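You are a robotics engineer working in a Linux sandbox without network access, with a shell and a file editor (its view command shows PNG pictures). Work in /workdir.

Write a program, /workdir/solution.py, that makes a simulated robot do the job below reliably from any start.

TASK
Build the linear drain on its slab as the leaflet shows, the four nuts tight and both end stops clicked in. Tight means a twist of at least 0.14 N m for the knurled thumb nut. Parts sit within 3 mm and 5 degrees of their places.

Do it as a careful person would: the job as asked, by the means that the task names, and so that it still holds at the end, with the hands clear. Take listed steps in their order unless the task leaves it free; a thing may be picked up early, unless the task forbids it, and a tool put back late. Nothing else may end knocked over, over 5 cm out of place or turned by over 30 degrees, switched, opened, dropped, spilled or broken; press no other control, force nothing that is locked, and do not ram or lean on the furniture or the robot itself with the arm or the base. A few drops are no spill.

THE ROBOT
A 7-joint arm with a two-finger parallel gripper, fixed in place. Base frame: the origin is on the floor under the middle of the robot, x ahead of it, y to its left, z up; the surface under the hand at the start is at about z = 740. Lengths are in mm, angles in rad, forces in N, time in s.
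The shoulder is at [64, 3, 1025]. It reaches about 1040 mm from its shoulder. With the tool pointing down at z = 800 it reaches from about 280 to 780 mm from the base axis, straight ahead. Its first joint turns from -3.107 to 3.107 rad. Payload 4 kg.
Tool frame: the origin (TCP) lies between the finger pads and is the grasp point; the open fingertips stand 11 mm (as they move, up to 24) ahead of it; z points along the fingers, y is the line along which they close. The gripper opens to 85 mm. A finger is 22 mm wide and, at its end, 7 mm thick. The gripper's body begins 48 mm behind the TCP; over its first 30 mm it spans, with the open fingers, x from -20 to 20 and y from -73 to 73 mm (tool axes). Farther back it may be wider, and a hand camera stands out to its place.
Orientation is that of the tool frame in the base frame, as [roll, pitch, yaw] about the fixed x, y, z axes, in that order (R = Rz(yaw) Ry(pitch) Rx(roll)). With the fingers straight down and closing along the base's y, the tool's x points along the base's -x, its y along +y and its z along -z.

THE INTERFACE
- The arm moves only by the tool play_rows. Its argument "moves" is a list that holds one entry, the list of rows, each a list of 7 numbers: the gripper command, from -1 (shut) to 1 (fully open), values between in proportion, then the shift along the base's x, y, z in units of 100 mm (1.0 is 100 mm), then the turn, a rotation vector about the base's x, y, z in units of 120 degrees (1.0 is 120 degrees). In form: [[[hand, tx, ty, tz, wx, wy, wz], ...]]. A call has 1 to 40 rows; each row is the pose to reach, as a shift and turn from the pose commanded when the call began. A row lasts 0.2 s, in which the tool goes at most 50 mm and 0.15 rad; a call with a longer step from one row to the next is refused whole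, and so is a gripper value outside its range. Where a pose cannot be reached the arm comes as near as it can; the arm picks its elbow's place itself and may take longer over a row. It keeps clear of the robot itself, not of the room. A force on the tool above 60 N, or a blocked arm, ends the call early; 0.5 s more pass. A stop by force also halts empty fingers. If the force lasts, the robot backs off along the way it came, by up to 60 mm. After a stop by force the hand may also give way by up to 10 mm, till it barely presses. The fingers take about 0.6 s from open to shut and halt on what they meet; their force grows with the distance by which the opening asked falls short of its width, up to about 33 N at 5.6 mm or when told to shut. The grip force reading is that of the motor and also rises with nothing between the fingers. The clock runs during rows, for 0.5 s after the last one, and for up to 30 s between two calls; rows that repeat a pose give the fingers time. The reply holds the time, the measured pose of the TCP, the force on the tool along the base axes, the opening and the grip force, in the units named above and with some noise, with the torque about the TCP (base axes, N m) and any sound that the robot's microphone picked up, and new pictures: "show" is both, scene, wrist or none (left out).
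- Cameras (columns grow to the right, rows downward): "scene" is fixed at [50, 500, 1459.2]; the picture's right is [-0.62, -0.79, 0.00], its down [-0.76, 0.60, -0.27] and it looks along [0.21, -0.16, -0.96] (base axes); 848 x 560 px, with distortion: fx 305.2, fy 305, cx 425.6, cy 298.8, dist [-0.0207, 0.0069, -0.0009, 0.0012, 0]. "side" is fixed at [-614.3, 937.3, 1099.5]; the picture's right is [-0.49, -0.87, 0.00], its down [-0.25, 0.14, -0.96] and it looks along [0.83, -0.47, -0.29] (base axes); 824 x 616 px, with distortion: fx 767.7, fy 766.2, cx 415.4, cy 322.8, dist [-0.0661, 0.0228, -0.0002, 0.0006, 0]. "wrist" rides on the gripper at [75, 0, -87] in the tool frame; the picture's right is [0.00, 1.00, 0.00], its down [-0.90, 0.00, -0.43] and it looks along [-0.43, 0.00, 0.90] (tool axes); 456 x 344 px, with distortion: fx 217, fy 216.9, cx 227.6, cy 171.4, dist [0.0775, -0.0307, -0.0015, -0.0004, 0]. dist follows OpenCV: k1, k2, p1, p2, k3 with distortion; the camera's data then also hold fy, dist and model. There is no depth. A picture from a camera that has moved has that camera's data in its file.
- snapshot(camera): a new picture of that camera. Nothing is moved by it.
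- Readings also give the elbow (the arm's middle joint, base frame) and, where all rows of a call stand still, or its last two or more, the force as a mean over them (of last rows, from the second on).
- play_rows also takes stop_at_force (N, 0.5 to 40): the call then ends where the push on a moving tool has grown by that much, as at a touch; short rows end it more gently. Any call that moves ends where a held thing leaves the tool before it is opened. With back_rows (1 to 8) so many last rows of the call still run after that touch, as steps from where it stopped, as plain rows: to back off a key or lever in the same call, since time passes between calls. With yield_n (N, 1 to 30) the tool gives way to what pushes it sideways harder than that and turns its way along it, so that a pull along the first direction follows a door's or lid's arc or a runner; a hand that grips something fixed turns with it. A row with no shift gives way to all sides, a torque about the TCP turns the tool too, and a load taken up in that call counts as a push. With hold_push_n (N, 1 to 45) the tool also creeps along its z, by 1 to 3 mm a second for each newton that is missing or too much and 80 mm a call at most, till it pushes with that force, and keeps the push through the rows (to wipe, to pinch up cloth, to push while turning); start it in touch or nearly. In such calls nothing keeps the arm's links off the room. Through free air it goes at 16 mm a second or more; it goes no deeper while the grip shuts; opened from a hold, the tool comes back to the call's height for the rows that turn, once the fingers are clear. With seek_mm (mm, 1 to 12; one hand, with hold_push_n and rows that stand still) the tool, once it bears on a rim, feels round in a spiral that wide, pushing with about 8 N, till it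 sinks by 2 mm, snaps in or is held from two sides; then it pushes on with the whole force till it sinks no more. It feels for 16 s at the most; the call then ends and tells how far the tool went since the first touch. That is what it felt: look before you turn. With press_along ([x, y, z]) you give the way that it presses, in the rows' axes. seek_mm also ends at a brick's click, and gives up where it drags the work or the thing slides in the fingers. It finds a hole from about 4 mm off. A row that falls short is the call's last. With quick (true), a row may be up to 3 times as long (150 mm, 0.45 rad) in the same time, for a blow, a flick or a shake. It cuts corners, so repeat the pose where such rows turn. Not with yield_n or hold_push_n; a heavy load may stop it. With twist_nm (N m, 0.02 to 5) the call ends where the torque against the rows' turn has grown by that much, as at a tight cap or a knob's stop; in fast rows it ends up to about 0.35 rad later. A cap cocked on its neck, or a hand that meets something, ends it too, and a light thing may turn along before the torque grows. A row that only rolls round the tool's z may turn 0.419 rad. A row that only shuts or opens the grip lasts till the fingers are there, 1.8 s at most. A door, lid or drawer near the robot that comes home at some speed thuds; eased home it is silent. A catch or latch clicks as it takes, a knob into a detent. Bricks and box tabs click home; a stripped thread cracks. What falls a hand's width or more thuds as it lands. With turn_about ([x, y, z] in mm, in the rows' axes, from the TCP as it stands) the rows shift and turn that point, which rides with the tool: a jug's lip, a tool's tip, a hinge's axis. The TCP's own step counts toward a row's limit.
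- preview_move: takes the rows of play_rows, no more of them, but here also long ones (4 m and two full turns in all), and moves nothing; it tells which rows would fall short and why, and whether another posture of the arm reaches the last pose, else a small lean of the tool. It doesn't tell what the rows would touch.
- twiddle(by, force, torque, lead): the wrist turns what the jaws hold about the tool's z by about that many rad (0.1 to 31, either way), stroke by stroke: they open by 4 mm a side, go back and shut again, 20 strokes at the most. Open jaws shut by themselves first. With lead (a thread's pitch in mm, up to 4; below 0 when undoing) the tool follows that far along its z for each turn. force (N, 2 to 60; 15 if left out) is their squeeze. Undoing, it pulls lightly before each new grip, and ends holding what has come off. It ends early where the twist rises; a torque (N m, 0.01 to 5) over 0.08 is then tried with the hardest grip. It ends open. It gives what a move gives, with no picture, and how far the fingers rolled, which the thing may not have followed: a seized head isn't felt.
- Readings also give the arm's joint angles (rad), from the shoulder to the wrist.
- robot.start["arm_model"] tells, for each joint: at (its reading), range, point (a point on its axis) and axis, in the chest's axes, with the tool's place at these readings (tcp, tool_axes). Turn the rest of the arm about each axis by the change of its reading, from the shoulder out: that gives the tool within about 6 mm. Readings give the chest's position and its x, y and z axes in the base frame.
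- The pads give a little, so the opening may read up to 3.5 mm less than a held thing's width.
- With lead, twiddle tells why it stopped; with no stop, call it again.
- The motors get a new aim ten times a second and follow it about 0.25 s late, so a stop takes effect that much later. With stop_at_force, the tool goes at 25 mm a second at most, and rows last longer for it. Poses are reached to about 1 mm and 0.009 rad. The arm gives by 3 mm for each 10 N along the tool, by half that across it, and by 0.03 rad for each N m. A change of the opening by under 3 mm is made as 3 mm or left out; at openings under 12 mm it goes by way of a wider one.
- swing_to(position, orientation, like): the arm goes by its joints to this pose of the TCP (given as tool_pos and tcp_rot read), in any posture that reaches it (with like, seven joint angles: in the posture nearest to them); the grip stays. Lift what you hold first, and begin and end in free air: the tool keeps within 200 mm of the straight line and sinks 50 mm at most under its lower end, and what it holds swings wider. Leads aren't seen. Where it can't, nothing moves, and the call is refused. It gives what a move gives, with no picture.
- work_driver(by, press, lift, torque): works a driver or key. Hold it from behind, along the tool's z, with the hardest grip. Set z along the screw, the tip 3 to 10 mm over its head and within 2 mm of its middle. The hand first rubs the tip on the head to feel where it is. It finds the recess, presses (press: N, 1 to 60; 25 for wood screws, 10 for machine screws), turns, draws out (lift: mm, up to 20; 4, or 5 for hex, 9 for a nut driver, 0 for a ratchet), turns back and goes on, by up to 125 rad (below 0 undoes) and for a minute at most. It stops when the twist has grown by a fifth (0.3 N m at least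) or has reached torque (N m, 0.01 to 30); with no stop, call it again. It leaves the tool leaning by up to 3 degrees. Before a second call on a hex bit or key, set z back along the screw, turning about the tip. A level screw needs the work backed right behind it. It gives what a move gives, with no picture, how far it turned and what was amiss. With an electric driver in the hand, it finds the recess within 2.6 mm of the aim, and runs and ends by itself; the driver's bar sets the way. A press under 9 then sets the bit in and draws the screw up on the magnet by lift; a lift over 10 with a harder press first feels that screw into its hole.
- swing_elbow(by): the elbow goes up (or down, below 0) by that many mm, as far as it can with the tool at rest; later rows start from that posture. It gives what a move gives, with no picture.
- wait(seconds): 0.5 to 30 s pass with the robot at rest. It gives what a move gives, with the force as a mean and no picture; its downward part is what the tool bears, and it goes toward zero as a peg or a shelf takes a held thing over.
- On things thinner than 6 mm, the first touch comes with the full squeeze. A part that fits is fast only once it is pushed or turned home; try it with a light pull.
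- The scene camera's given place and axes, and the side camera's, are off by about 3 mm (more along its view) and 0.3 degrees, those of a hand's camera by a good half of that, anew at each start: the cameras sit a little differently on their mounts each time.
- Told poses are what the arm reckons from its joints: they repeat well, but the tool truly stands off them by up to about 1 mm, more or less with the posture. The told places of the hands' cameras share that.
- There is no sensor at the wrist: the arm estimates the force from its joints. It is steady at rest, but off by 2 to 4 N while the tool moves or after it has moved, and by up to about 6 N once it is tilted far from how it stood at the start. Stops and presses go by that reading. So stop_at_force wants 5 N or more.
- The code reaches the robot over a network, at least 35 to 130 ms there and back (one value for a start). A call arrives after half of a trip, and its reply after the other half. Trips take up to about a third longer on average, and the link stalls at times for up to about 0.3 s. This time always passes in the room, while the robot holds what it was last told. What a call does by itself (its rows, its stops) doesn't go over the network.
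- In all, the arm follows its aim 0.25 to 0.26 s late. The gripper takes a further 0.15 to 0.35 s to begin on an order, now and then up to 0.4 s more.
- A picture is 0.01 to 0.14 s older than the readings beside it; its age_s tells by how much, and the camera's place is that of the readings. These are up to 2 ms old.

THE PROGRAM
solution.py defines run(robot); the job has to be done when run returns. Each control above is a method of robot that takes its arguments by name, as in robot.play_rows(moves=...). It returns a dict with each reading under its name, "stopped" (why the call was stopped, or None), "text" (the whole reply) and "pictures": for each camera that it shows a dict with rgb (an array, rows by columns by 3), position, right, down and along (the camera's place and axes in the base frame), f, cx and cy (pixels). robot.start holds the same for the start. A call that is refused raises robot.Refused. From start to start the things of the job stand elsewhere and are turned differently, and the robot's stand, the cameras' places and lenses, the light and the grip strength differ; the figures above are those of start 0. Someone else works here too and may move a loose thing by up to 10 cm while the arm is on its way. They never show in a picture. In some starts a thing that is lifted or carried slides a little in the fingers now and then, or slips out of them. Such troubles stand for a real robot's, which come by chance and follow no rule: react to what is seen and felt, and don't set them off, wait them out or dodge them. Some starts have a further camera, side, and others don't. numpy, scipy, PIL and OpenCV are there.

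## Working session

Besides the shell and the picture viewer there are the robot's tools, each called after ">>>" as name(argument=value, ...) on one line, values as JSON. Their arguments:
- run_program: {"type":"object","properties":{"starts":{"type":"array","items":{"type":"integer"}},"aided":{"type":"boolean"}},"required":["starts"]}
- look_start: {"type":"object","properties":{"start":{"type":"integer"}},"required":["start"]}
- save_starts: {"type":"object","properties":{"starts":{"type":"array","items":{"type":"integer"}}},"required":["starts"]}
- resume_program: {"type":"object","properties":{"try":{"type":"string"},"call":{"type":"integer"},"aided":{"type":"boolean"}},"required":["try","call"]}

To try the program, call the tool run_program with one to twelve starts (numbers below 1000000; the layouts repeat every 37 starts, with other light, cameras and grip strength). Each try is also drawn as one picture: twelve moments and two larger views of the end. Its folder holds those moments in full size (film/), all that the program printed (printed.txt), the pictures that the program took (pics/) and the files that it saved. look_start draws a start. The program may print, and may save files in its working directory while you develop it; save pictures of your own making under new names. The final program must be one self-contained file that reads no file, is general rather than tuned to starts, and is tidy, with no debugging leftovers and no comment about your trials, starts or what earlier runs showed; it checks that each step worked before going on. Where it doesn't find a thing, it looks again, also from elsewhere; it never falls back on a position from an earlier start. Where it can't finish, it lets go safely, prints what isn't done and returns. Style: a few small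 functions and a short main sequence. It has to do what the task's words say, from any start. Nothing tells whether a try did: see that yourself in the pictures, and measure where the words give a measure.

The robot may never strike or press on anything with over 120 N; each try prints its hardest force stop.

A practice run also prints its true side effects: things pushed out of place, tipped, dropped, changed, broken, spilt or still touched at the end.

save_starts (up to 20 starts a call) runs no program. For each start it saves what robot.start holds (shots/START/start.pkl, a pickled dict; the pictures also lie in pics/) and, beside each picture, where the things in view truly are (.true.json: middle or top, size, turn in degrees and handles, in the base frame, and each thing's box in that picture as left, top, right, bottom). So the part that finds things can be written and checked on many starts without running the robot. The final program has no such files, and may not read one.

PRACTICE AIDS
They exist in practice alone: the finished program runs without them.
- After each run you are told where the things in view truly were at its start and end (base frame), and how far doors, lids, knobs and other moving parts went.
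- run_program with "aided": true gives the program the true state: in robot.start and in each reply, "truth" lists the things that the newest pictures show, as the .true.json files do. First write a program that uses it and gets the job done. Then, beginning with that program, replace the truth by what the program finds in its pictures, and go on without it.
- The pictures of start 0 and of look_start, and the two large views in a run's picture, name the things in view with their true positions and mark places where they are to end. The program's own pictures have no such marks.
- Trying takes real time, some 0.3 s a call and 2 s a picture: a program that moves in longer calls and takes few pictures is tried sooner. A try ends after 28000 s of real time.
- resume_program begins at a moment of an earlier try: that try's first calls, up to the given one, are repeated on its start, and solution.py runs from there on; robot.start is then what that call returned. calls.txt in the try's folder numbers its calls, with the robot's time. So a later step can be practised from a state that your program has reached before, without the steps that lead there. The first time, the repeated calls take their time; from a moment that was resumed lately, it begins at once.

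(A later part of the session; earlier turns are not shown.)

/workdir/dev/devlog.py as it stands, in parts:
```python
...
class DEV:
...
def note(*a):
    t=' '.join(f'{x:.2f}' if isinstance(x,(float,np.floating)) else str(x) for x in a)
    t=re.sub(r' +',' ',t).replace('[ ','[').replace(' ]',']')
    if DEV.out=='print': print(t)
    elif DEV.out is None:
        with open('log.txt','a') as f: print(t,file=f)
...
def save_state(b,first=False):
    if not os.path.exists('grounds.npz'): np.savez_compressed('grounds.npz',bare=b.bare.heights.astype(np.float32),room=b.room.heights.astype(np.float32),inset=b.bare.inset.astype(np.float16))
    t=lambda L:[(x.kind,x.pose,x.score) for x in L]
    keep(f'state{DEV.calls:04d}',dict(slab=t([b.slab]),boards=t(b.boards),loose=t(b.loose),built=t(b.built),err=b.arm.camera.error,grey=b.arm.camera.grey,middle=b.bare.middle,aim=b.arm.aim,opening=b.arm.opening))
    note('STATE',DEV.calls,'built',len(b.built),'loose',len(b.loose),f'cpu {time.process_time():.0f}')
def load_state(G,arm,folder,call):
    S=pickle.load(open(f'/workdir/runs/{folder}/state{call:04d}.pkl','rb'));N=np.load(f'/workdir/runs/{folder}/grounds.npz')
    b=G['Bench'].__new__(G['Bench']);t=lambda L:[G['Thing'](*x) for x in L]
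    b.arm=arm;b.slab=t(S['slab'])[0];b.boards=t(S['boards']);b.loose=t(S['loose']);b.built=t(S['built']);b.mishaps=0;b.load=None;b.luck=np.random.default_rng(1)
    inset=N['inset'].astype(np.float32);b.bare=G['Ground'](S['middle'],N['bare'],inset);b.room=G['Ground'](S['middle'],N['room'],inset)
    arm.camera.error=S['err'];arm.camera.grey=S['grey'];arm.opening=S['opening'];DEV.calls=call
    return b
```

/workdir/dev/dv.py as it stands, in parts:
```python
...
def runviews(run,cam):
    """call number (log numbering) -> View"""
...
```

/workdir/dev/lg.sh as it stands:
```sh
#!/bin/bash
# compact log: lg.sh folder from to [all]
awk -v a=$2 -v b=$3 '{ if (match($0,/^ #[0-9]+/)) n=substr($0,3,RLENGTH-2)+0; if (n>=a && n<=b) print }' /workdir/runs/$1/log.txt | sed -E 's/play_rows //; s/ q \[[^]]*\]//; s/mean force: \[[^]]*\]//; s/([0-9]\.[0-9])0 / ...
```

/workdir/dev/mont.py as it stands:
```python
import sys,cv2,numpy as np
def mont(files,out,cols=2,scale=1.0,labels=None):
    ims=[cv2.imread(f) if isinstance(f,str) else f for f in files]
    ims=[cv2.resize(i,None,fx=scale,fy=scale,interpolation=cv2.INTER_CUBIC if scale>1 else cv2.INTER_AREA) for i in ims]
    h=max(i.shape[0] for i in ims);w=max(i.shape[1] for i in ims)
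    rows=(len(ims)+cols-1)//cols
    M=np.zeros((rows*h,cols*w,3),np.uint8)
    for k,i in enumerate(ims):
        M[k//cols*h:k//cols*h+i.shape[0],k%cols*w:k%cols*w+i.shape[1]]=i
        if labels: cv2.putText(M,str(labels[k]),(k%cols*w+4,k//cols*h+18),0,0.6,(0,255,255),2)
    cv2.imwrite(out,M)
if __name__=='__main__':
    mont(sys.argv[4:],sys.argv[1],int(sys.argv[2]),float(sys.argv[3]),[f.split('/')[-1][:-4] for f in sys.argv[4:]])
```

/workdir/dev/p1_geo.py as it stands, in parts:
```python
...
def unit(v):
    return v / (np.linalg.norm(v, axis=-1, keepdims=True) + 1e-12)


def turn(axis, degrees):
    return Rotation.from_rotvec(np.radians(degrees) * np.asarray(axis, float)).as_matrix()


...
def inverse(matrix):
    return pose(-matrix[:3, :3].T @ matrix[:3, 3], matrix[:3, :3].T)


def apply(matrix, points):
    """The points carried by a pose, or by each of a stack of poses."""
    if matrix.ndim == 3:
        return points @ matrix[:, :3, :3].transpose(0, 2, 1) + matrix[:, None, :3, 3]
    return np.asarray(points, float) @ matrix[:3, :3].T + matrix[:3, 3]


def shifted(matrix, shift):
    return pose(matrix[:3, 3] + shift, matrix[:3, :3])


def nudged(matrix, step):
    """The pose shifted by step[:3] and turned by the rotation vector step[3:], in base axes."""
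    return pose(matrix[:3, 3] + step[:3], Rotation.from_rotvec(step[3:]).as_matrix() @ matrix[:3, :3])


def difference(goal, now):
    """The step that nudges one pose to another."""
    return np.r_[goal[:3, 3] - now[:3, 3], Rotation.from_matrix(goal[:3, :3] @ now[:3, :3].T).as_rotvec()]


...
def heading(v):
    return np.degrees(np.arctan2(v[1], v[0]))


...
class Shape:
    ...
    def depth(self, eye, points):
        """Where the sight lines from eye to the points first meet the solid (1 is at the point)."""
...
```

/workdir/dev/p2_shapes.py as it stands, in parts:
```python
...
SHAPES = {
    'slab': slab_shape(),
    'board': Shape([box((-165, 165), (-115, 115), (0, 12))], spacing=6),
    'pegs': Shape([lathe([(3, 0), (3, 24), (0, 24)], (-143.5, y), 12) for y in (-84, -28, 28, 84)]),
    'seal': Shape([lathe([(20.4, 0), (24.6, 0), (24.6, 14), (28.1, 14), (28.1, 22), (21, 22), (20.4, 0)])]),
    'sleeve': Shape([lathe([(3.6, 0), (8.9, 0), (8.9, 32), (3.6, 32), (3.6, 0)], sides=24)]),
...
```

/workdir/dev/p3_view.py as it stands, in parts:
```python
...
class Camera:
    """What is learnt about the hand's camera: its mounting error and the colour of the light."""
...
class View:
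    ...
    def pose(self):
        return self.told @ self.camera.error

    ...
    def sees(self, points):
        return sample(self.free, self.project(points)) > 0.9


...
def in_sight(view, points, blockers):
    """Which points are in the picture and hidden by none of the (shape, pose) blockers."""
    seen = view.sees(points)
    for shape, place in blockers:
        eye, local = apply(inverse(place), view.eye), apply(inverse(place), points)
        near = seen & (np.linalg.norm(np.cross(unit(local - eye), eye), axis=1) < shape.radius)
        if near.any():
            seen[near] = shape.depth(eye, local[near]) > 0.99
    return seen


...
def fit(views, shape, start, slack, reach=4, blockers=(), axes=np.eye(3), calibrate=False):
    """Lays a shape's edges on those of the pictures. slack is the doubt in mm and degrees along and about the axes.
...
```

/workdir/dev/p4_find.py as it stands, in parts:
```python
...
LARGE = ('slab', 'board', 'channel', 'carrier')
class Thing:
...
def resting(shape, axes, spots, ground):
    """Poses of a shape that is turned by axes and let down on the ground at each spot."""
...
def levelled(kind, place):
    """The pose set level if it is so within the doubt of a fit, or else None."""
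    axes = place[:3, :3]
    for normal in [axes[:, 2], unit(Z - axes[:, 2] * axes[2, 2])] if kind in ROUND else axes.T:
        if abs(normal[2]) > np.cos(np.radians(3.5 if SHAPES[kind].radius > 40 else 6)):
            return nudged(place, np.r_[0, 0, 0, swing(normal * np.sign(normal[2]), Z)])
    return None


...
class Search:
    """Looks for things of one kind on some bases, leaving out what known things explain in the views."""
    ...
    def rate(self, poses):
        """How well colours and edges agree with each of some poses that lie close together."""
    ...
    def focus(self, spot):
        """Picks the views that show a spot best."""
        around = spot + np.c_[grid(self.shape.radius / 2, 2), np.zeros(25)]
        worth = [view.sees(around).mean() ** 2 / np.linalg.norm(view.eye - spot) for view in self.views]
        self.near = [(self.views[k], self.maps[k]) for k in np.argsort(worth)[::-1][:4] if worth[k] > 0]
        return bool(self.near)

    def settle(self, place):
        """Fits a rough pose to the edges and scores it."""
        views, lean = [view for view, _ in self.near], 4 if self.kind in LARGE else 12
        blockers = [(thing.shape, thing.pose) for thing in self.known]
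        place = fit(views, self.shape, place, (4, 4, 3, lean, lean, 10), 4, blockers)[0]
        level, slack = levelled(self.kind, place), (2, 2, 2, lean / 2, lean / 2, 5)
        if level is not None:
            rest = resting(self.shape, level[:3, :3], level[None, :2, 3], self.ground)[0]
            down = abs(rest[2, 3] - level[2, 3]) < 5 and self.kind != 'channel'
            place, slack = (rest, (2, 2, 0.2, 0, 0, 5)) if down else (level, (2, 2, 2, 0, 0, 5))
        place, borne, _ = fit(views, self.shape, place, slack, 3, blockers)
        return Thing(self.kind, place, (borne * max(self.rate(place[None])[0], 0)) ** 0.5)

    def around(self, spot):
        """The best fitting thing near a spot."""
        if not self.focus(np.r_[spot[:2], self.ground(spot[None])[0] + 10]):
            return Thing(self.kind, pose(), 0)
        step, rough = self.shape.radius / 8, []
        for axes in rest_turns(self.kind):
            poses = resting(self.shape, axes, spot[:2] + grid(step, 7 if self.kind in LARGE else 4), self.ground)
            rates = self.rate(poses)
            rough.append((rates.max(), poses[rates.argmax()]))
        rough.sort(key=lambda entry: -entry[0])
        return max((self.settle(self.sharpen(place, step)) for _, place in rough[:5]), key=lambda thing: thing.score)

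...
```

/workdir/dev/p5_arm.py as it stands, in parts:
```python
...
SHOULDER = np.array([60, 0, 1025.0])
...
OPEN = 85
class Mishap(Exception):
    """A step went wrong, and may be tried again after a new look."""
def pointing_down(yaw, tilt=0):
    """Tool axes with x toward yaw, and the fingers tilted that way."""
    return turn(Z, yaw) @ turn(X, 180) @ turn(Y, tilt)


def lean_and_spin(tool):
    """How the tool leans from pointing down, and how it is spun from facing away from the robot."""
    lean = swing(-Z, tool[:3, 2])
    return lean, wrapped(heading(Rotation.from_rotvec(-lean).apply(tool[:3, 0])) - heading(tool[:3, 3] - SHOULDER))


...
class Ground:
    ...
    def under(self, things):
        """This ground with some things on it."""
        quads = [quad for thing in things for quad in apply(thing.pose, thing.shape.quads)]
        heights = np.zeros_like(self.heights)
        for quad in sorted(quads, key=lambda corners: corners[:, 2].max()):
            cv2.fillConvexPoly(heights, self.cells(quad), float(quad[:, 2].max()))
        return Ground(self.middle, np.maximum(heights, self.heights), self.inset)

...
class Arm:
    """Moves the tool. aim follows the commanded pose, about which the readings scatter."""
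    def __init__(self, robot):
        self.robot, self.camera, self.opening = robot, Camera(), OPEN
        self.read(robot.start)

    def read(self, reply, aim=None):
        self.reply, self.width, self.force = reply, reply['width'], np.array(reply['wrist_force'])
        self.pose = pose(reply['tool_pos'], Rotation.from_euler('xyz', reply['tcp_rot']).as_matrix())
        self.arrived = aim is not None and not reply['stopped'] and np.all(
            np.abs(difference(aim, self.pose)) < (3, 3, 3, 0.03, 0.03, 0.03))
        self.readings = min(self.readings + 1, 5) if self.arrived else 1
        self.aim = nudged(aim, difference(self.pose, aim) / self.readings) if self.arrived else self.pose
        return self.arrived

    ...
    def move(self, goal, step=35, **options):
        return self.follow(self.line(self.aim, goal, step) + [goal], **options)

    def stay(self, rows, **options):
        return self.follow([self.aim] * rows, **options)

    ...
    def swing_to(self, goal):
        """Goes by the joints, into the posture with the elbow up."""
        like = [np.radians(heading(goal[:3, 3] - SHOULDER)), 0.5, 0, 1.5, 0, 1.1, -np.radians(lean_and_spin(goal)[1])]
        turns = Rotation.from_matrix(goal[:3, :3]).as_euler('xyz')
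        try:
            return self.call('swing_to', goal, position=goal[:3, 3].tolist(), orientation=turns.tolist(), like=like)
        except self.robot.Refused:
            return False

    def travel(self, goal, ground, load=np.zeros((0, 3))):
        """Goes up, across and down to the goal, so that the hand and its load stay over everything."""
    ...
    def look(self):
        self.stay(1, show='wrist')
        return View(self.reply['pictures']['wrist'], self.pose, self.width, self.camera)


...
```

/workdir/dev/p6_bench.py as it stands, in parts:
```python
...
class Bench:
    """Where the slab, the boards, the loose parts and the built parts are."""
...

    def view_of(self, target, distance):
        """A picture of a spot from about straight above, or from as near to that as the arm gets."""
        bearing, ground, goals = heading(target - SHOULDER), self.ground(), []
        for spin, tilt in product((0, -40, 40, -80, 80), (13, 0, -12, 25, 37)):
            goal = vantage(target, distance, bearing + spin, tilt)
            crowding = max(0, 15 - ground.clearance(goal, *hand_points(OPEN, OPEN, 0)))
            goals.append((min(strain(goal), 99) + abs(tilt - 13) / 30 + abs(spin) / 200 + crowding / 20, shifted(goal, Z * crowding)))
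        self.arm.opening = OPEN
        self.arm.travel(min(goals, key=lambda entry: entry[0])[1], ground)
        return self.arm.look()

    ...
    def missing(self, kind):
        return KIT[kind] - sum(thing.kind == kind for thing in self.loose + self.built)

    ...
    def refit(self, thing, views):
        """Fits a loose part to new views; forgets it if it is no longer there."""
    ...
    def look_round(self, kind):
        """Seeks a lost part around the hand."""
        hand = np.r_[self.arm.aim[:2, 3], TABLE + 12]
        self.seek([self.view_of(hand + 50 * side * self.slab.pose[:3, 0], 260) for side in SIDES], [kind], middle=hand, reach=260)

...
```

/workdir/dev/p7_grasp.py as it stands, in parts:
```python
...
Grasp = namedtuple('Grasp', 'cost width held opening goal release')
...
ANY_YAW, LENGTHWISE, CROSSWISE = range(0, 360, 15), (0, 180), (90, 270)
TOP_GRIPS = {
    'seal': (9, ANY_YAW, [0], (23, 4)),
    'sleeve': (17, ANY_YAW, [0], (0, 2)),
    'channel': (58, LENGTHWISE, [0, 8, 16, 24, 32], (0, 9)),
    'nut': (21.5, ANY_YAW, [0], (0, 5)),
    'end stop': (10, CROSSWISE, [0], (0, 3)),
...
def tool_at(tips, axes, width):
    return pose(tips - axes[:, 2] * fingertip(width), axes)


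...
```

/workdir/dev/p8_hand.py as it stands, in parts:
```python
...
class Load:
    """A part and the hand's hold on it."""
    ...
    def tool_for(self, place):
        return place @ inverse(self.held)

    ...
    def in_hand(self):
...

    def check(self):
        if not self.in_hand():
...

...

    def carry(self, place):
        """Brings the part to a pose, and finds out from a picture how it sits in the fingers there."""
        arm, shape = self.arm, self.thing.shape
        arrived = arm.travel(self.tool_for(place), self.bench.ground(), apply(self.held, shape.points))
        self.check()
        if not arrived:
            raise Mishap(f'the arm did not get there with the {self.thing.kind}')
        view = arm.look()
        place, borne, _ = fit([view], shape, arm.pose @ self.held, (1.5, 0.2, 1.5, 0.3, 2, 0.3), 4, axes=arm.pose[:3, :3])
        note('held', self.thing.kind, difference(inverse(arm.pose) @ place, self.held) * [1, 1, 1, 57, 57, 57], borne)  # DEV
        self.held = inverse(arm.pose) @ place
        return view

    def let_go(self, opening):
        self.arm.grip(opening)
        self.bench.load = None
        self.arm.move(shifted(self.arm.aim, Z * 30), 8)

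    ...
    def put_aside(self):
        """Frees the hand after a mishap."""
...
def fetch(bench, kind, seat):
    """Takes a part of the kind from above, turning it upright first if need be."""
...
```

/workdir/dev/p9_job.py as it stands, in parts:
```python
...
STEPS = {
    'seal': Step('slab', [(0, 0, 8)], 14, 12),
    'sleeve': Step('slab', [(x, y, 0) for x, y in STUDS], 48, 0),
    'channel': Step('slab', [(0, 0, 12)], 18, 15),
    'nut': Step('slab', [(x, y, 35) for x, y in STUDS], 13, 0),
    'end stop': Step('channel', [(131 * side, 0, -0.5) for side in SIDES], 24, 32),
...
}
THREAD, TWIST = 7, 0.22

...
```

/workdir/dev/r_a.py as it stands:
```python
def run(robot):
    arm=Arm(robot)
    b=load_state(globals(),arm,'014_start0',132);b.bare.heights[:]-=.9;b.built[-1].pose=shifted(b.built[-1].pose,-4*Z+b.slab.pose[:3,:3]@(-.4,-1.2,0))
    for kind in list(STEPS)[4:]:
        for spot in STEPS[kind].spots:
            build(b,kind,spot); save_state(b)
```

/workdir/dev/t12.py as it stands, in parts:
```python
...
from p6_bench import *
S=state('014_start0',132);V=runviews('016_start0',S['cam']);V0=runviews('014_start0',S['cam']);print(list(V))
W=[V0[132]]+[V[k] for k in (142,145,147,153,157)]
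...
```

```bash
cd /workdir/dev; W=450 ./lg.sh 017_start0 133 148;  ./lg.sh 017_start0 163 165; ./lg.sh 017_start0 232 235; P=$(ls ../runs/017_start0/pics/*wrist.png); python3 mont.py m1.png 3 1.0 $(echo "$P" | sed -n '2p;3p;4p;5p;8p;9p;13p;21p;25p')
```

```text
 #133 t369.2 [338. 334.3 837.8] F [-2.1 2.3 0.8] w 85.2 g 0.1 
refit <bridge [453.1 297.7 764.9] z[0. -0. 1.] x135.2 s0.89> [0.99 0.07 -1.1 0. -0. 0.04]
refit <end stop [372.2 375.4 765.5] z[0.09 0.12 0.99] x135.3 s0.94> [-0.61 -0.73 -3.72 -6.94 5.1 0.13]
refit <end stop [413. 336.9 767.1] z[-0. 0. 1.] x135.5 s0.74> [0.42 -0.45 -1.63 -0. -0. 0.21]
building <end stop [372.2 375.4 765.5] z[0.09 0.12 0.99] x135.3 s0.94> 0.04 24 24 45.09 45.21
 #135 t372.6 [374.4 379.3 815.9] F [-1.4 2.6 1.6] w 85.2 g 0.0  
refit <end stop [371.4 375.2 766.] z[0.11 0.07 0.99] x134.3 s0.81> [-0.82 -0.28 0.5 3.07 1.01 -0.94]
refit <end stop [371.8 375.8 766.5] z[0.12 0.09 0.99] x134.8 s0.90> [0.43 0.67 0.55 -1.1 0.68 0.48]
 #137 t375.1 [375.9 378. 817.3] F [-2.3 1.6 0.9] w 24.8 g 0.1  
 #138 {'stop_at_force': 8} t377.1 [375.3 378.3 792.6] F [-0.4 1. 1.5] w 24.5 g 0.0 
 #139 t378.6 [375.3 378.3 792.7] F [-0.3 1. 1.6] w 9.9 g 33.0  
 #140 t380.0 [375.3 377.5 816.6] F [-2.3 1.4 -0.3] w 9.9 g 32.8 
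 #141 t382.6 [276.8 430. 867.] F [-2.4 1.7 0.1] w 9.9 g 32.6 
held end stop [0.59 0.15 -0.3 0.03 -0.01 0.15] 0.41
host [-0.42 -0.72 0.01 0. -0.01 0.02] 0.73 1246.25
 #143 t384.3 [276.4 429.1 864.3] F [-2. 2.5 -0.1] w 9.9 g 32.9 
 #144 {'stop_at_force': 6} t386.2 [276. 428.9 855.9] F [-2.1 1.2 1.5] w 9.9 g 32.8 stopped in row 7: the force on the tool changed by as much as was asked STOP
lowered [-0.24 0.01 19.45]
 #145 {'hold_push_n': 32, 'seek_mm': 3, 'press_along': [0, 0, -1]} t395.9 [282.7 425.6 829.2] F [-10.1 9.9 4.9] w 9.9 g 32.1  | the tool went since the first touch: [6.8, -3.3, -26.4] | stopped in row 10: it sank and bears again, or is held from two sides; the commanded pose is now the measured one STOP
sought [6.46 -3.29 -7.25]
 #146 {'hold_push_n': 32, 'press_along': [0, 0, -1]} t398.1 [283.4 425.6 818.2] F [-9.1 0.9 29.2] w 11.5 g 32.7  | heard: snap 
pushed [7.16 -3.29 -18.25]
 #147 t400.9 [282.9 426.3 824.2] F [-2.4 2.7 0.6] w 23.9 g 0.0  
 #148 t402.5 [285.2 422.4 833.] F [-5.7 3.6 -1.3] w 24.5 g 1.2 heard: pop 
 #163 {'hold_push_n': 32, 'press_along': [0, 0, -1]} t431.0 [91. 618.7 828.3] F [-7.1 3. 27.3] w 12.1 g 33.1  
pushed [-3.38 4.73 -7.86]
 #164 t433.9 [92.4 616.7 835.3] F [-2.7 2. 1.1] w 23.9 g 0.1  | heard: snap 
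 #165 t435.5 [94.7 614. 838.8] F [-2.2 1.8 0.] w 23.9 g 0.0 
inspected bridge [0.54 -0.81 -0.03 -0. 0. 0.09] 0.65 rate 1.27
STATE 232 built 12 loose 8 cpu 8
 #233 t572.7 [8.8 605.6 894.2] F [-4.4 2.2 1.3] w 85.2 g 0.0  
refit <carrier [3.1 659.4 752.8] z[0.09 -0.09 0.99] x43.5 s1.03> [-0.57 -0.31 -1.65 3.73 3.66 0.26]
MISHAP there is no way to grip the carrier
 #235 t575.5 [8. 605. 893.4] F [-3.2 2.5 1.5] w 85.2 g 0.1  
```

View /workdir/dev/m1.png

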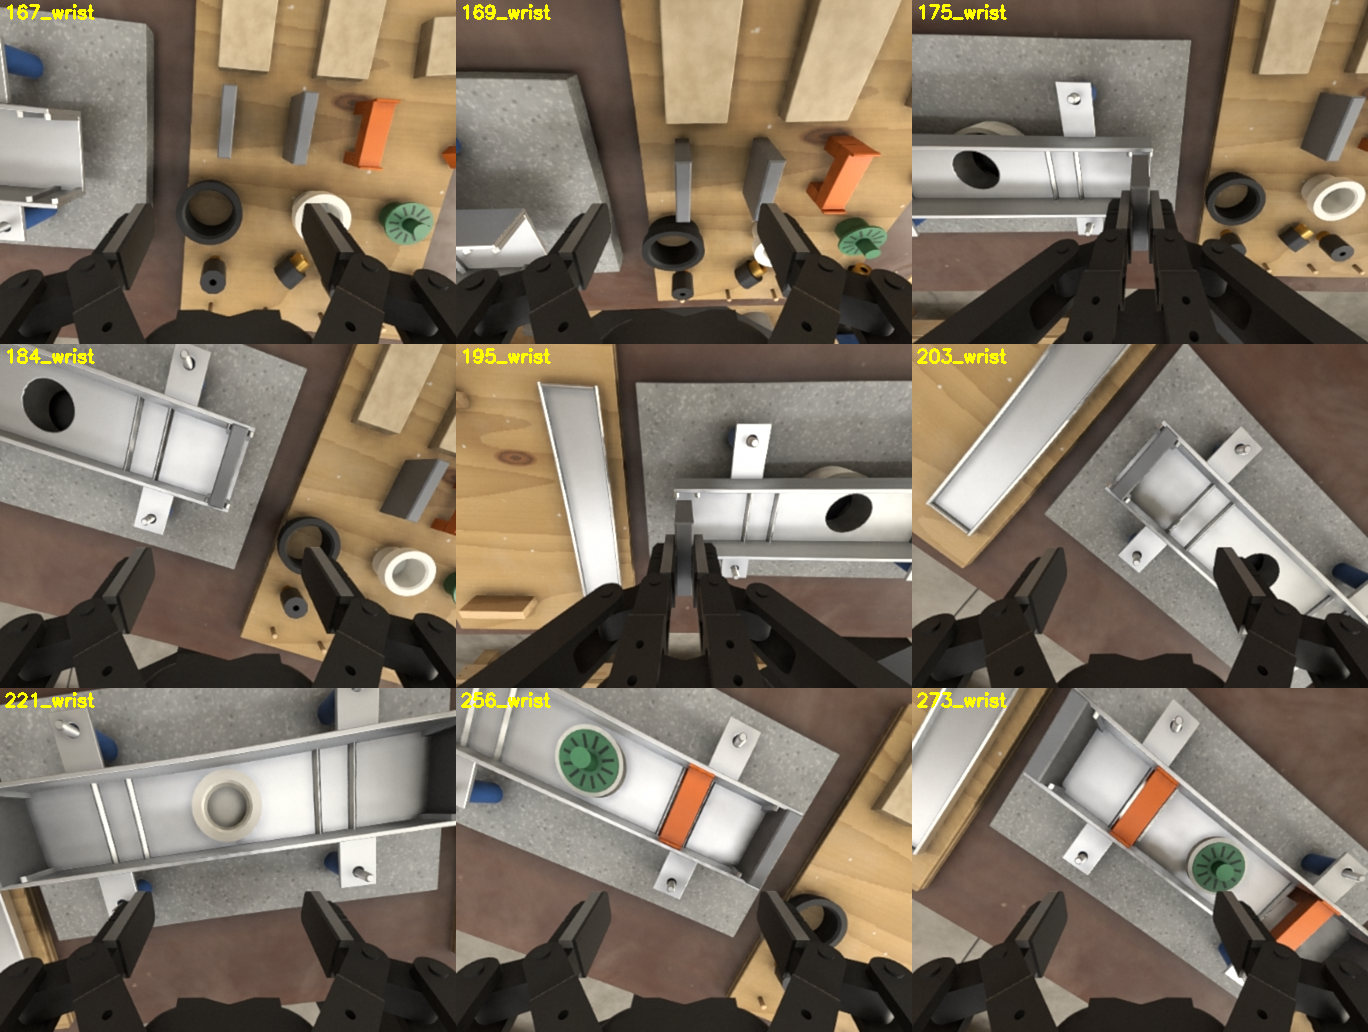

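```bash
cd /workdir/dev; python3 - <<'E'
def sub(f,a,b):
    s=open(f).read();assert a in s,(f,a);open(f,'w').write(s.replace(a,b))
s=open('p4_find.py').read();a=s.index('    def settle(self');b=s.index('    def around(self')
s=s[:a]+'''    def trial(self, place, slack, reaches=(4, 2), axes=np.eye(3)):
        """Fits a rough pose to the edges and scores it."""
        for reach in reaches:
            place, borne, _ = fit([view for view, _ in self.near], self.shape, place, slack, reach, self.known, axes)
        return Thing(self.kind, place, (borne * max(self.rate(place[None])[0], 0)) ** 0.5)

    def settle(self, place):
        """The thing near a rough pose. It is taken to rest level unless it fits clearly better leaning."""
        lean = 3 if self.kind in LARGE else 9
        free = self.trial(place, (3, 3, 2.5, lean, lean, 8))
        for level in (levelled(self.kind, place), levelled(self.kind, free.pose)):
            if level is not None:
                rest = resting(self.shape, level[:3, :3], level[None, :2, 3], self.ground)[0]
                down = abs(rest[2, 3] - level[2, 3]) < 6 and self.kind != 'channel'
                flat = self.trial(rest if down else level, (3, 3, 0.15 if down else 2, 0, 0, 8))
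                if flat.score > free.score - (0.09 if down else 0.04):
                    return flat
        return free

'''+s[b:]
s=s.replace("np.cos(np.radians(3.5 if SHAPES[kind].radius > 40 else 6))","np.cos(np.radians(13))").replace("The pose set level if it is so within the doubt of a fit, or else None.","The pose set level if it is nearly so, or else None.")
open('p4_find.py','w').write(s)
sub('p3_view.py','''hidden by none of the (shape, pose) blockers."""
    seen = view.sees(points)
    for shape, place in blockers:
        eye, local = apply(inverse(place), view.eye), apply(inverse(place), points)
        near = seen & (np.linalg.norm(np.cross(unit(local - eye), eye), axis=1) < shape.radius)
        if near.any():
            seen[near] = shape.depth(eye, local[near]) > 0.99''','''hidden by none of the blocking things."""
    seen = view.sees(points)
    for thing in blockers:
        eye, local = apply(inverse(thing.pose), view.eye), apply(inverse(thing.pose), points)
        near = seen & (np.linalg.norm(np.cross(unit(local - eye), eye), axis=1) < thing.shape.radius)
        if near.any():
            seen[near] = thing.shape.depth(eye, local[near]) > 0.99''')
sub('p5_arm.py',"1.1, -np.radians(lean_and_spin(goal)[1])]","1.1, np.radians(lean_and_spin(goal)[1])]")
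sub('p5_arm.py',"self.robot, self.camera, self.opening = robot, Camera(), OPEN","self.robot, self.camera, self.opening, self.heard = robot, Camera(), OPEN, ''")
sub('p5_arm.py',"        self.pose = pose(reply['tool_pos']","        self.heard += str(reply.get('heard', ''))\n        self.pose = pose(reply['tool_pos']")
sub('p7_grasp.py',"'nut': (21.5, ANY_YAW, [0], (0, 5))","'nut': (22, ANY_YAW, [0], (0, 5.5))")
s=open('p8_hand.py').read();a=s.index('    def carry(self');b=s.index('    def let_go(')
s=s[:a]+'''    def regard(self, view):
        """Finds out how the part sits in the fingers, where it may have slid or tipped."""
        search, tool, slack = Search([view], self.thing.kind, self.bench.bare), view.tool, (1, 0.15, 1, 0.2, 1.5, 0.2)
        if search.focus(tool[:3, 3]):
            slides = np.array(list(product(range(-6, 7, 2), [0], range(-4, 13, 2), [0], np.radians(range(-16, 17, 4)), [0])))
            poses = np.array([tool @ nudged(self.held, slide) for slide in slides])
            likeliest = poses[(search.rate(poses) - np.abs(slides) @ (0.015, 0, 0.006, 0, 0.25, 0)).argmax()]
            kept, slid = (search.trial(place, slack, (3, 2), tool[:3, :3]) for place in (tool @ self.held, likeliest))
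            note('held', self.thing.kind, *[x for t in (kept, slid) for x in (difference(inverse(tool) @ t.pose, self.held)[[0, 1, 2, 4]] * [1, 1, 1, 57], t.score)])  # DEV
            self.held = inverse(tool) @ (slid if slid.score > kept.score + 0.08 else kept).pose

    def carry(self, place):
        """Brings the part to a pose and returns the view from there."""
        arrived = self.arm.travel(self.tool_for(place), self.bench.ground(), apply(self.held, self.thing.shape.points))
        self.check()
        if not arrived:
            raise Mishap(f'the arm did not get there with the {self.thing.kind}')
        view = self.arm.look()
        self.regard(view)
        return view

'''+s[b:]
open('p8_hand.py','w').write(s)
s=open('p9_job.py').read();a=s.index('THREAD, TWIST')
s=s[:a]+'''THREAD, TWIST = 6.5, 0.22


def host_of(bench, kind):
    return next(thing for thing in [bench.slab, *bench.built] if thing.kind == STEPS[kind].host)


def seat_of(bench, kind, spot):
    return host_of(bench, kind).pose @ pose(spot + Z * SHAPES[kind].half[2])


def line_up(load, local):
    """Holds the part just over its seat, and returns the seat as the picture from there shows it."""
    bench, kind = load.bench, load.thing.kind
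    host = host_of(bench, kind)
    view = load.carry(shifted(host.pose @ local, Z * (STEPS[kind].entry + 7)))
    blockers = [thing for thing in [*bench.built, Thing(kind, view.tool @ load.held)] if thing is not host]
    seen, borne, length = fit([view], host.shape, host.pose, (1, 1, 0.2, 0, 0, 0.2), 4, blockers)
    note('host', difference(seen, host.pose)[[0, 1, 2, 5]] * [1, 1, 1, 57], borne, length)  # DEV
    if host is not bench.slab:
        host.pose = seen
    return seen @ local


def lower(load, goal):
    """Lets the part down into its seat, feeling for the way if it catches. Tells whether it got there."""
    arm, kind = load.arm, load.thing.kind
    step, tool = STEPS[kind], load.tool_for(goal)
    home = tool[2, 3] + 2.5 + {'nut': THREAD, 'end stop': 2}.get(kind, 0)
    arm.move(shifted(tool, Z * (step.entry + 4)), 5)
    arm.move(shifted(tool, -Z), 2, stop_at_force=6)
    note('lowered', difference(arm.pose, tool)[:3])  # DEV
    if load.in_hand() and arm.pose[2, 3] > home:
        arm.stay(10, hold_push_n=10, seek_mm=3, press_along=[0, 0, -1])
        note('sought', difference(arm.pose, tool)[:3])  # DEV
    if load.in_hand() and step.push and arm.pose[2, 3] < home + 3:
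        arm.stay(8, hold_push_n=step.push, press_along=[0, 0, -1])
        note('pushed', difference(arm.pose, tool)[:3])  # DEV
    load.check()
    return arm.pose[2, 3] < home


def screw(arm, by, lead):
    """Turns the nut between the fingers, and tells whether it took the full twist."""
    arm.call('twiddle', by=by, force=15, torque=TWIST, lead=lead)
    arm.opening = arm.width
    return 'torque asked for' in str(arm.reply['stopped'])


def withdraw(arm):
    """Lifts the hand and rolls the wrist away from its stops."""
    arm.move(shifted(arm.aim, Z * 30), 8)
    arm.move(nudged(arm.aim, np.r_[0, 0, 0, -0.4 * arm.reply['joint angles'][6] * Z]))


def install(bench, kind, spot):
    seat = seat_of(bench, kind, spot)
    load = fetch(bench, kind, seat)
    local = inverse(host_of(bench, kind).pose) @ load.grasp.goal
    if not any(lower(load, line_up(load, local)) for _ in range(3)):
        raise Mishap(f'the {kind} does not go into its seat')
    if kind == 'nut':
        screw(bench.arm, 4, 1.0)
        bench.load = None
        withdraw(bench.arm)
    else:
        load.let_go(load.grasp.release)


def seated(bench, kind, spot):
    """The part, if one of two pictures shows it at its seat."""
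    seat = shifted(seat_of(bench, kind, spot), Z * THREAD * (kind == 'nut') / 2)
    for aside in (0, 45):
        view = bench.view_of(seat[:3, 3] + aside * seat[:3, 1], max(160, 1.5 * SHAPES[kind].radius) + aside, Thing(kind, seat))
        search = Search([view], kind, bench.bare, [bench.slab, *bench.built])
        search.focus(seat[:3, 3])
        thing = search.trial(seat, (1.5, 1.5, 0.2 + 2 * (kind == 'nut'), 0, 0, 1.5))
        note('inspected', kind, difference(thing.pose, seat)[[0, 1, 2, 5]] * [1, 1, 1, 57], thing.score)  # DEV
        if thing.score > 0.55 and np.linalg.norm(thing.place[:2] - seat[:2, 3]) < 3.5:
            return thing
    return None


def reach_for(bench, seat, height, width, opening):
    """Brings the fingertips to a height over the middle of a seat, closing along the channel."""
    arm = bench.arm
    tool = min((seat @ tool_at(Z * height, pointing_down(yaw), width) for yaw in CROSSWISE), key=strain)
    arm.opening = opening
    arm.travel(shifted(tool, Z * 16), bench.ground())
    arm.move(tool, 2.5, stop_at_force=6)
    return tool


def tighten(bench, seat):
    """Screws a nut down until it takes the twist."""
    reach_for(bench, seat, 8, 22, 34)
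    tight = any(screw(bench.arm, 25, 0.2) for _ in range(4))
    withdraw(bench.arm)
    if not tight:
        raise Mishap('a nut does not get tight')


def press(bench, seat, top, push):
    """Presses on a part with shut fingers, and tells how far it still stands over its seat."""
    arm = bench.arm
    tool = reach_for(bench, seat, top, 0, 0)
    arm.stay(8, hold_push_n=push)
    proud = arm.pose[2, 3] - tool[2, 3]
    note('pressed', proud)  # DEV
    arm.move(shifted(tool, Z * 20), 5)
    return proud


def secure(bench, kind, seat):
    if kind == 'nut':
        tighten(bench, seat)
        if press(bench, seat, 14, 5) > 2.5:
            note('NUT HIGH')  # DEV
    if kind == 'end stop' and 'snap' not in bench.arm.heard and press(bench, seat, 16, 42) > 1.5:
        raise Mishap('an end stop does not click in')


def build(bench, kind, spot):
    """Builds one part in and makes sure of it, trying again after mishaps."""
    bench.arm.heard, trouble = '', None
    for bench.mishaps in range(8):
        try:
            if bench.load:
                bench.load.put_aside()
            lost = trouble and bench.missing(kind)
            thing = lost and seated(bench, kind, spot)
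            if not thing:
                if lost:
                    bench.look_round(kind)
                install(bench, kind, spot)
                thing = seated(bench, kind, spot)
            if not thing:
                raise Mishap(f'the {kind} is not in its seat')
            bench.built.append(thing)
            try:
                return secure(bench, kind, seat_of(bench, kind, spot))
            except Mishap:
                bench.built.pop()
                raise
        except Mishap as mishap:
            note('MISHAP', mishap)  # DEV
            trouble = mishap
    raise trouble


def run(robot):
    arm, bench = Arm(robot), None
    work = [(kind, spot) for kind, step in STEPS.items() for spot in step.spots]
    try:
        bench = dev_bench(globals(), arm, work)  # DEV
        bench = bench or Bench(arm)
        while work:
            save_state(bench)  # DEV
            build(bench, *work[0])
            work.pop(0)
        save_state(bench)  # DEV
        print('The drain is built.')
    except Mishap as mishap:
        print(f'Stopped, as {mishap}. Not done: {", ".join(kind for kind, _ in work)}.')
        if bench and bench.load:
            bench.load.put_aside()
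    arm.move(shifted(arm.aim, Z * 80))
'''
open('p9_job.py','w').write(s)
sub('p6_bench.py','''    def view_of(self, target, distance):
        """A picture of a spot from about straight above, or from as near to that as the arm gets."""
        bearing, ground, goals = heading(target - SHOULDER), self.ground(), []''','''    def view_of(self, target, distance, *more):
        """A picture of a spot from about straight above, or from as near to that as the arm gets."""
        bearing, ground, goals = heading(target - SHOULDER), self.ground().under(more), []''')
E
cat >> devlog.py <<'E'
def dev_bench(G,arm,work):
    """On a resumed try, loads the state named in /workdir/dev/resume.txt."""
    if arm.robot.start['time']<1:
        import json; json.dump(arm.robot.start.get('truth'),open('truth.json','w'));return None
    folder,call=open('/workdir/dev/resume.txt').read().split();b=load_state(G,arm,folder,int(call));del work[:len(b.built)];return b
E
python3 build.py
cat > t13.py <<'E'
# offline: in-hand search, settle, seated scores (present / absent)
from dv import *
from p9_job import *
DEV.out='print'
class FakeArm: pass
def bench(run,call):
    a=FakeArm();a.camera=Camera();b=load_state(globals(),a,run,call);return b
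b=bench('014_start0',132);b.bare.heights[:]-=.9;V=runviews('017_start0',b.arm.camera);print(list(V))
es=[t for t in b.loose if t.kind=='end stop'][0]
b.refit(es,[V[134]]);b.refit(es,[V[136]]);b.refit(es,[V[134],V[136]])
ca=[t for t in b.loose if t.kind=='carrier'][0];b.refit(ca,[V[234]])
b2=bench('017_start0',232)
for t in b2.built[6:]:
    out=[]
    for c in (150,167,184,200,216,232):
        v=V[c]
        if v.sees(t.place[None])[0]:
            s=Search([v],t.kind,b2.bare,[b2.slab]+b2.built[:b2.built.index(t)]);s.focus(t.place);r=s.trial(t.pose,(1.5,1.5,.2,0,0,1.5));out.append(f'{c}:{r.score:.2f}({np.linalg.norm(r.place-t.place):.1f})')
    print(t.kind,*out)
V0=runviews('014_start0',b.arm.camera);V1=runviews('015_start0',b.arm.camera);V2=runviews('016_start0',b.arm.camera)
for kind,spot,views,built in (('seal',(0,0,8),[V0[48],V0[65],V1[56],V1[63]],[]),('sleeve',(85,56.5,0),[V0[48],V0[65],V0[81]],[]),('sleeve',(85,-56.5,0),[V0[48],V0[65],V0[81]],[]),('nut',(85,-56.5,35),[V0[132],V[150],V2[157]],b.built)):
    seat=seat_of(b,kind,spot);out=[]
    for v in views:
        s=Search([v],kind,b.bare,[b.slab]+built);s.focus(seat[:3,3]);r=s.trial(seat,(1.5,1.5,.2,0,0,1.5));out.append(f'{r.score:.2f}({np.linalg.norm(r.place-seat[:3,3]):.1f})')
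    print(kind,*out)
# in hand
for kind,c,yaw in (('end stop',142,90),('end stop',160,90),('trap',177,0),('sieve',194,0),('bridge',210,90),('bridge',226,90)):
    w,_,_,tips=TOP_GRIPS[kind];held=inverse(tool_at(turn(Z,yaw)@(0,*tips),pointing_down(yaw),w))
    for off in ((0,0,0),(0,-5,0),(3,0,8)):
        L=Load(b,Thing(kind,pose()),Grasp(0,w,nudged(held,np.r_[off[0],0,off[1],0,np.radians(off[2]),0]),0,0,0));L.regard(V[c])
E
time python3 t13.py
```

```text
1318 lines
[134, 136, 142, 150, 152, 154, 160, 167, 169, 171, 177, 184, 186, 188, 194, 200, 202, 204, 210, 216, 218, 220, 226, 232, 234, 236, 238, 240, 242, 244, 246, 248]
refit <end stop [372.8 376.6 767.1] z[-0. -0. 1.] x135.3 s0.88> [-0.01 0.47 -2.08 0. -0. 0.2]
refit <end stop [372.5 375.9 767.1] z[0. 0. 1.] x135.3 s0.84> [-0.36 -0.73 0.03 -0. 0. 0.]
refit <end stop [372.5 376. 767.1] z[-0. -0. 1.] x135.2 s0.89> [0.01 0.08 -0. 0. -0. -0.02]
refit <carrier [3. 659.4 752.8] z[0.09 -0.09 0.99] x43.5 s1.03> [-0.6 -0.33 -1.66 3.71 3.64 0.26]
end stop 150:0.85(2.0) 200:0.45(0.8) 216:0.86(2.6)
end stop 167:0.77(1.3) 184:0.73(0.6) 232:0.99(2.0)
trap 150:0.24(2.4) 184:0.64(3.3) 200:0.27(1.9) 216:0.28(1.0) 232:0.37(1.2)
sieve 150:0.03(0.2) 184:0.22(1.5) 200:0.77(2.5) 216:0.85(2.9) 232:0.89(2.9)
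bridge 150:0.15(2.0) 184:0.15(0.4) 200:0.10(0.6) 216:0.74(0.8) 232:0.93(3.6)
bridge 167:0.28(3.6) 184:0.14(0.2) 200:0.13(0.7) 216:0.24(0.3) 232:0.90(1.0)
seal 0.50(0.4) 0.36(2.5) 0.81(0.5) 0.79(0.5)
sleeve 0.00(0.1) 0.84(0.4) 0.92(0.6)
sleeve 0.00(0.5) 0.00(0.1) 0.86(1.4)
nut 0.00(0.6) 0.00(1.2) 0.96(1.2)
held end stop [-0.15 -0.09 -0.58 0.03] 0.76 [0.32 -0.1 -3.01 8.04] 0.85
held end stop [1.3 -0.05 0.63 0.27] 0.68 [0.14 -0.11 2.3 7.99] 0.86
held end stop [0.66 0.02 0.24 -0.03] 0.68 [-2.36 -0.09 -4.02 2.95] 0.86
held end stop [-0.9 -0.13 -0.68 -0.17] 0.86 [-0.47 -0.14 -1.61 -0.27] 0.84
held end stop [0.65 -0.1 0.59 -0.87] 0.77 [-0.05 -0.13 2.3 -0.54] 0.80
held end stop [0.08 -0.06 0.16 0.17] 0.67 [-3.99 -0.13 -0.51 -8.14] 0.86
held trap [0.01 -0.01 0.57 0.35] 0.67 [0.01 -0.01 0.57 0.35] 0.67
held trap [0.93 0.03 1.14 -2.84] 0.59 [-0.58 -0.01 6.23 -0.28] 0.68
held trap [-0.41 0.01 -0.06 -2.34] 0.51 [-4.29 -0. 2.04 -9.02] 0.69
held sieve [-1.05 -0.01 0.58 0.1] 0.67 [-2.01 0.03 2.14 0.11] 0.69
held sieve [1.1 0.02 0.65 -0.14] 0.54 [0.31 0.01 2.35 -0.18] 0.56
held sieve [-0.96 0.01 -0.43 -0.61] 0.40 [-4.25 0. 0.89 -7.91] 0.67
held bridge [-0.3 0.01 -0.19 0.45] 0.68 [-2.09 -0.03 1.86 -1.05] 0.77
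held bridge [0.49 0.03 0.29 0.13] 0.55 [-2.15 -0.02 6.95 -1.12] 0.77
held bridge [0.18 -0.01 -0.33 -0.71] 0.63 [-6.3 -0.01 4.95 -8.22] 0.71
held bridge [0.16 0.01 0.44 -0.22] 0.62 [-2.24 0. 0.7 -0.74] 0.80
held bridge [-0.29 -0.04 0.59 1.74] 0.63 [-2.32 0.01 5.83 -0.77] 0.80
held bridge [-0.75 -0.14 -1.09 -1.39] 0.65 [-5.44 0.01 1.01 -8.8] 0.80
real	0m4.220s
user	0m4.099s
sys	0m0.168s
```

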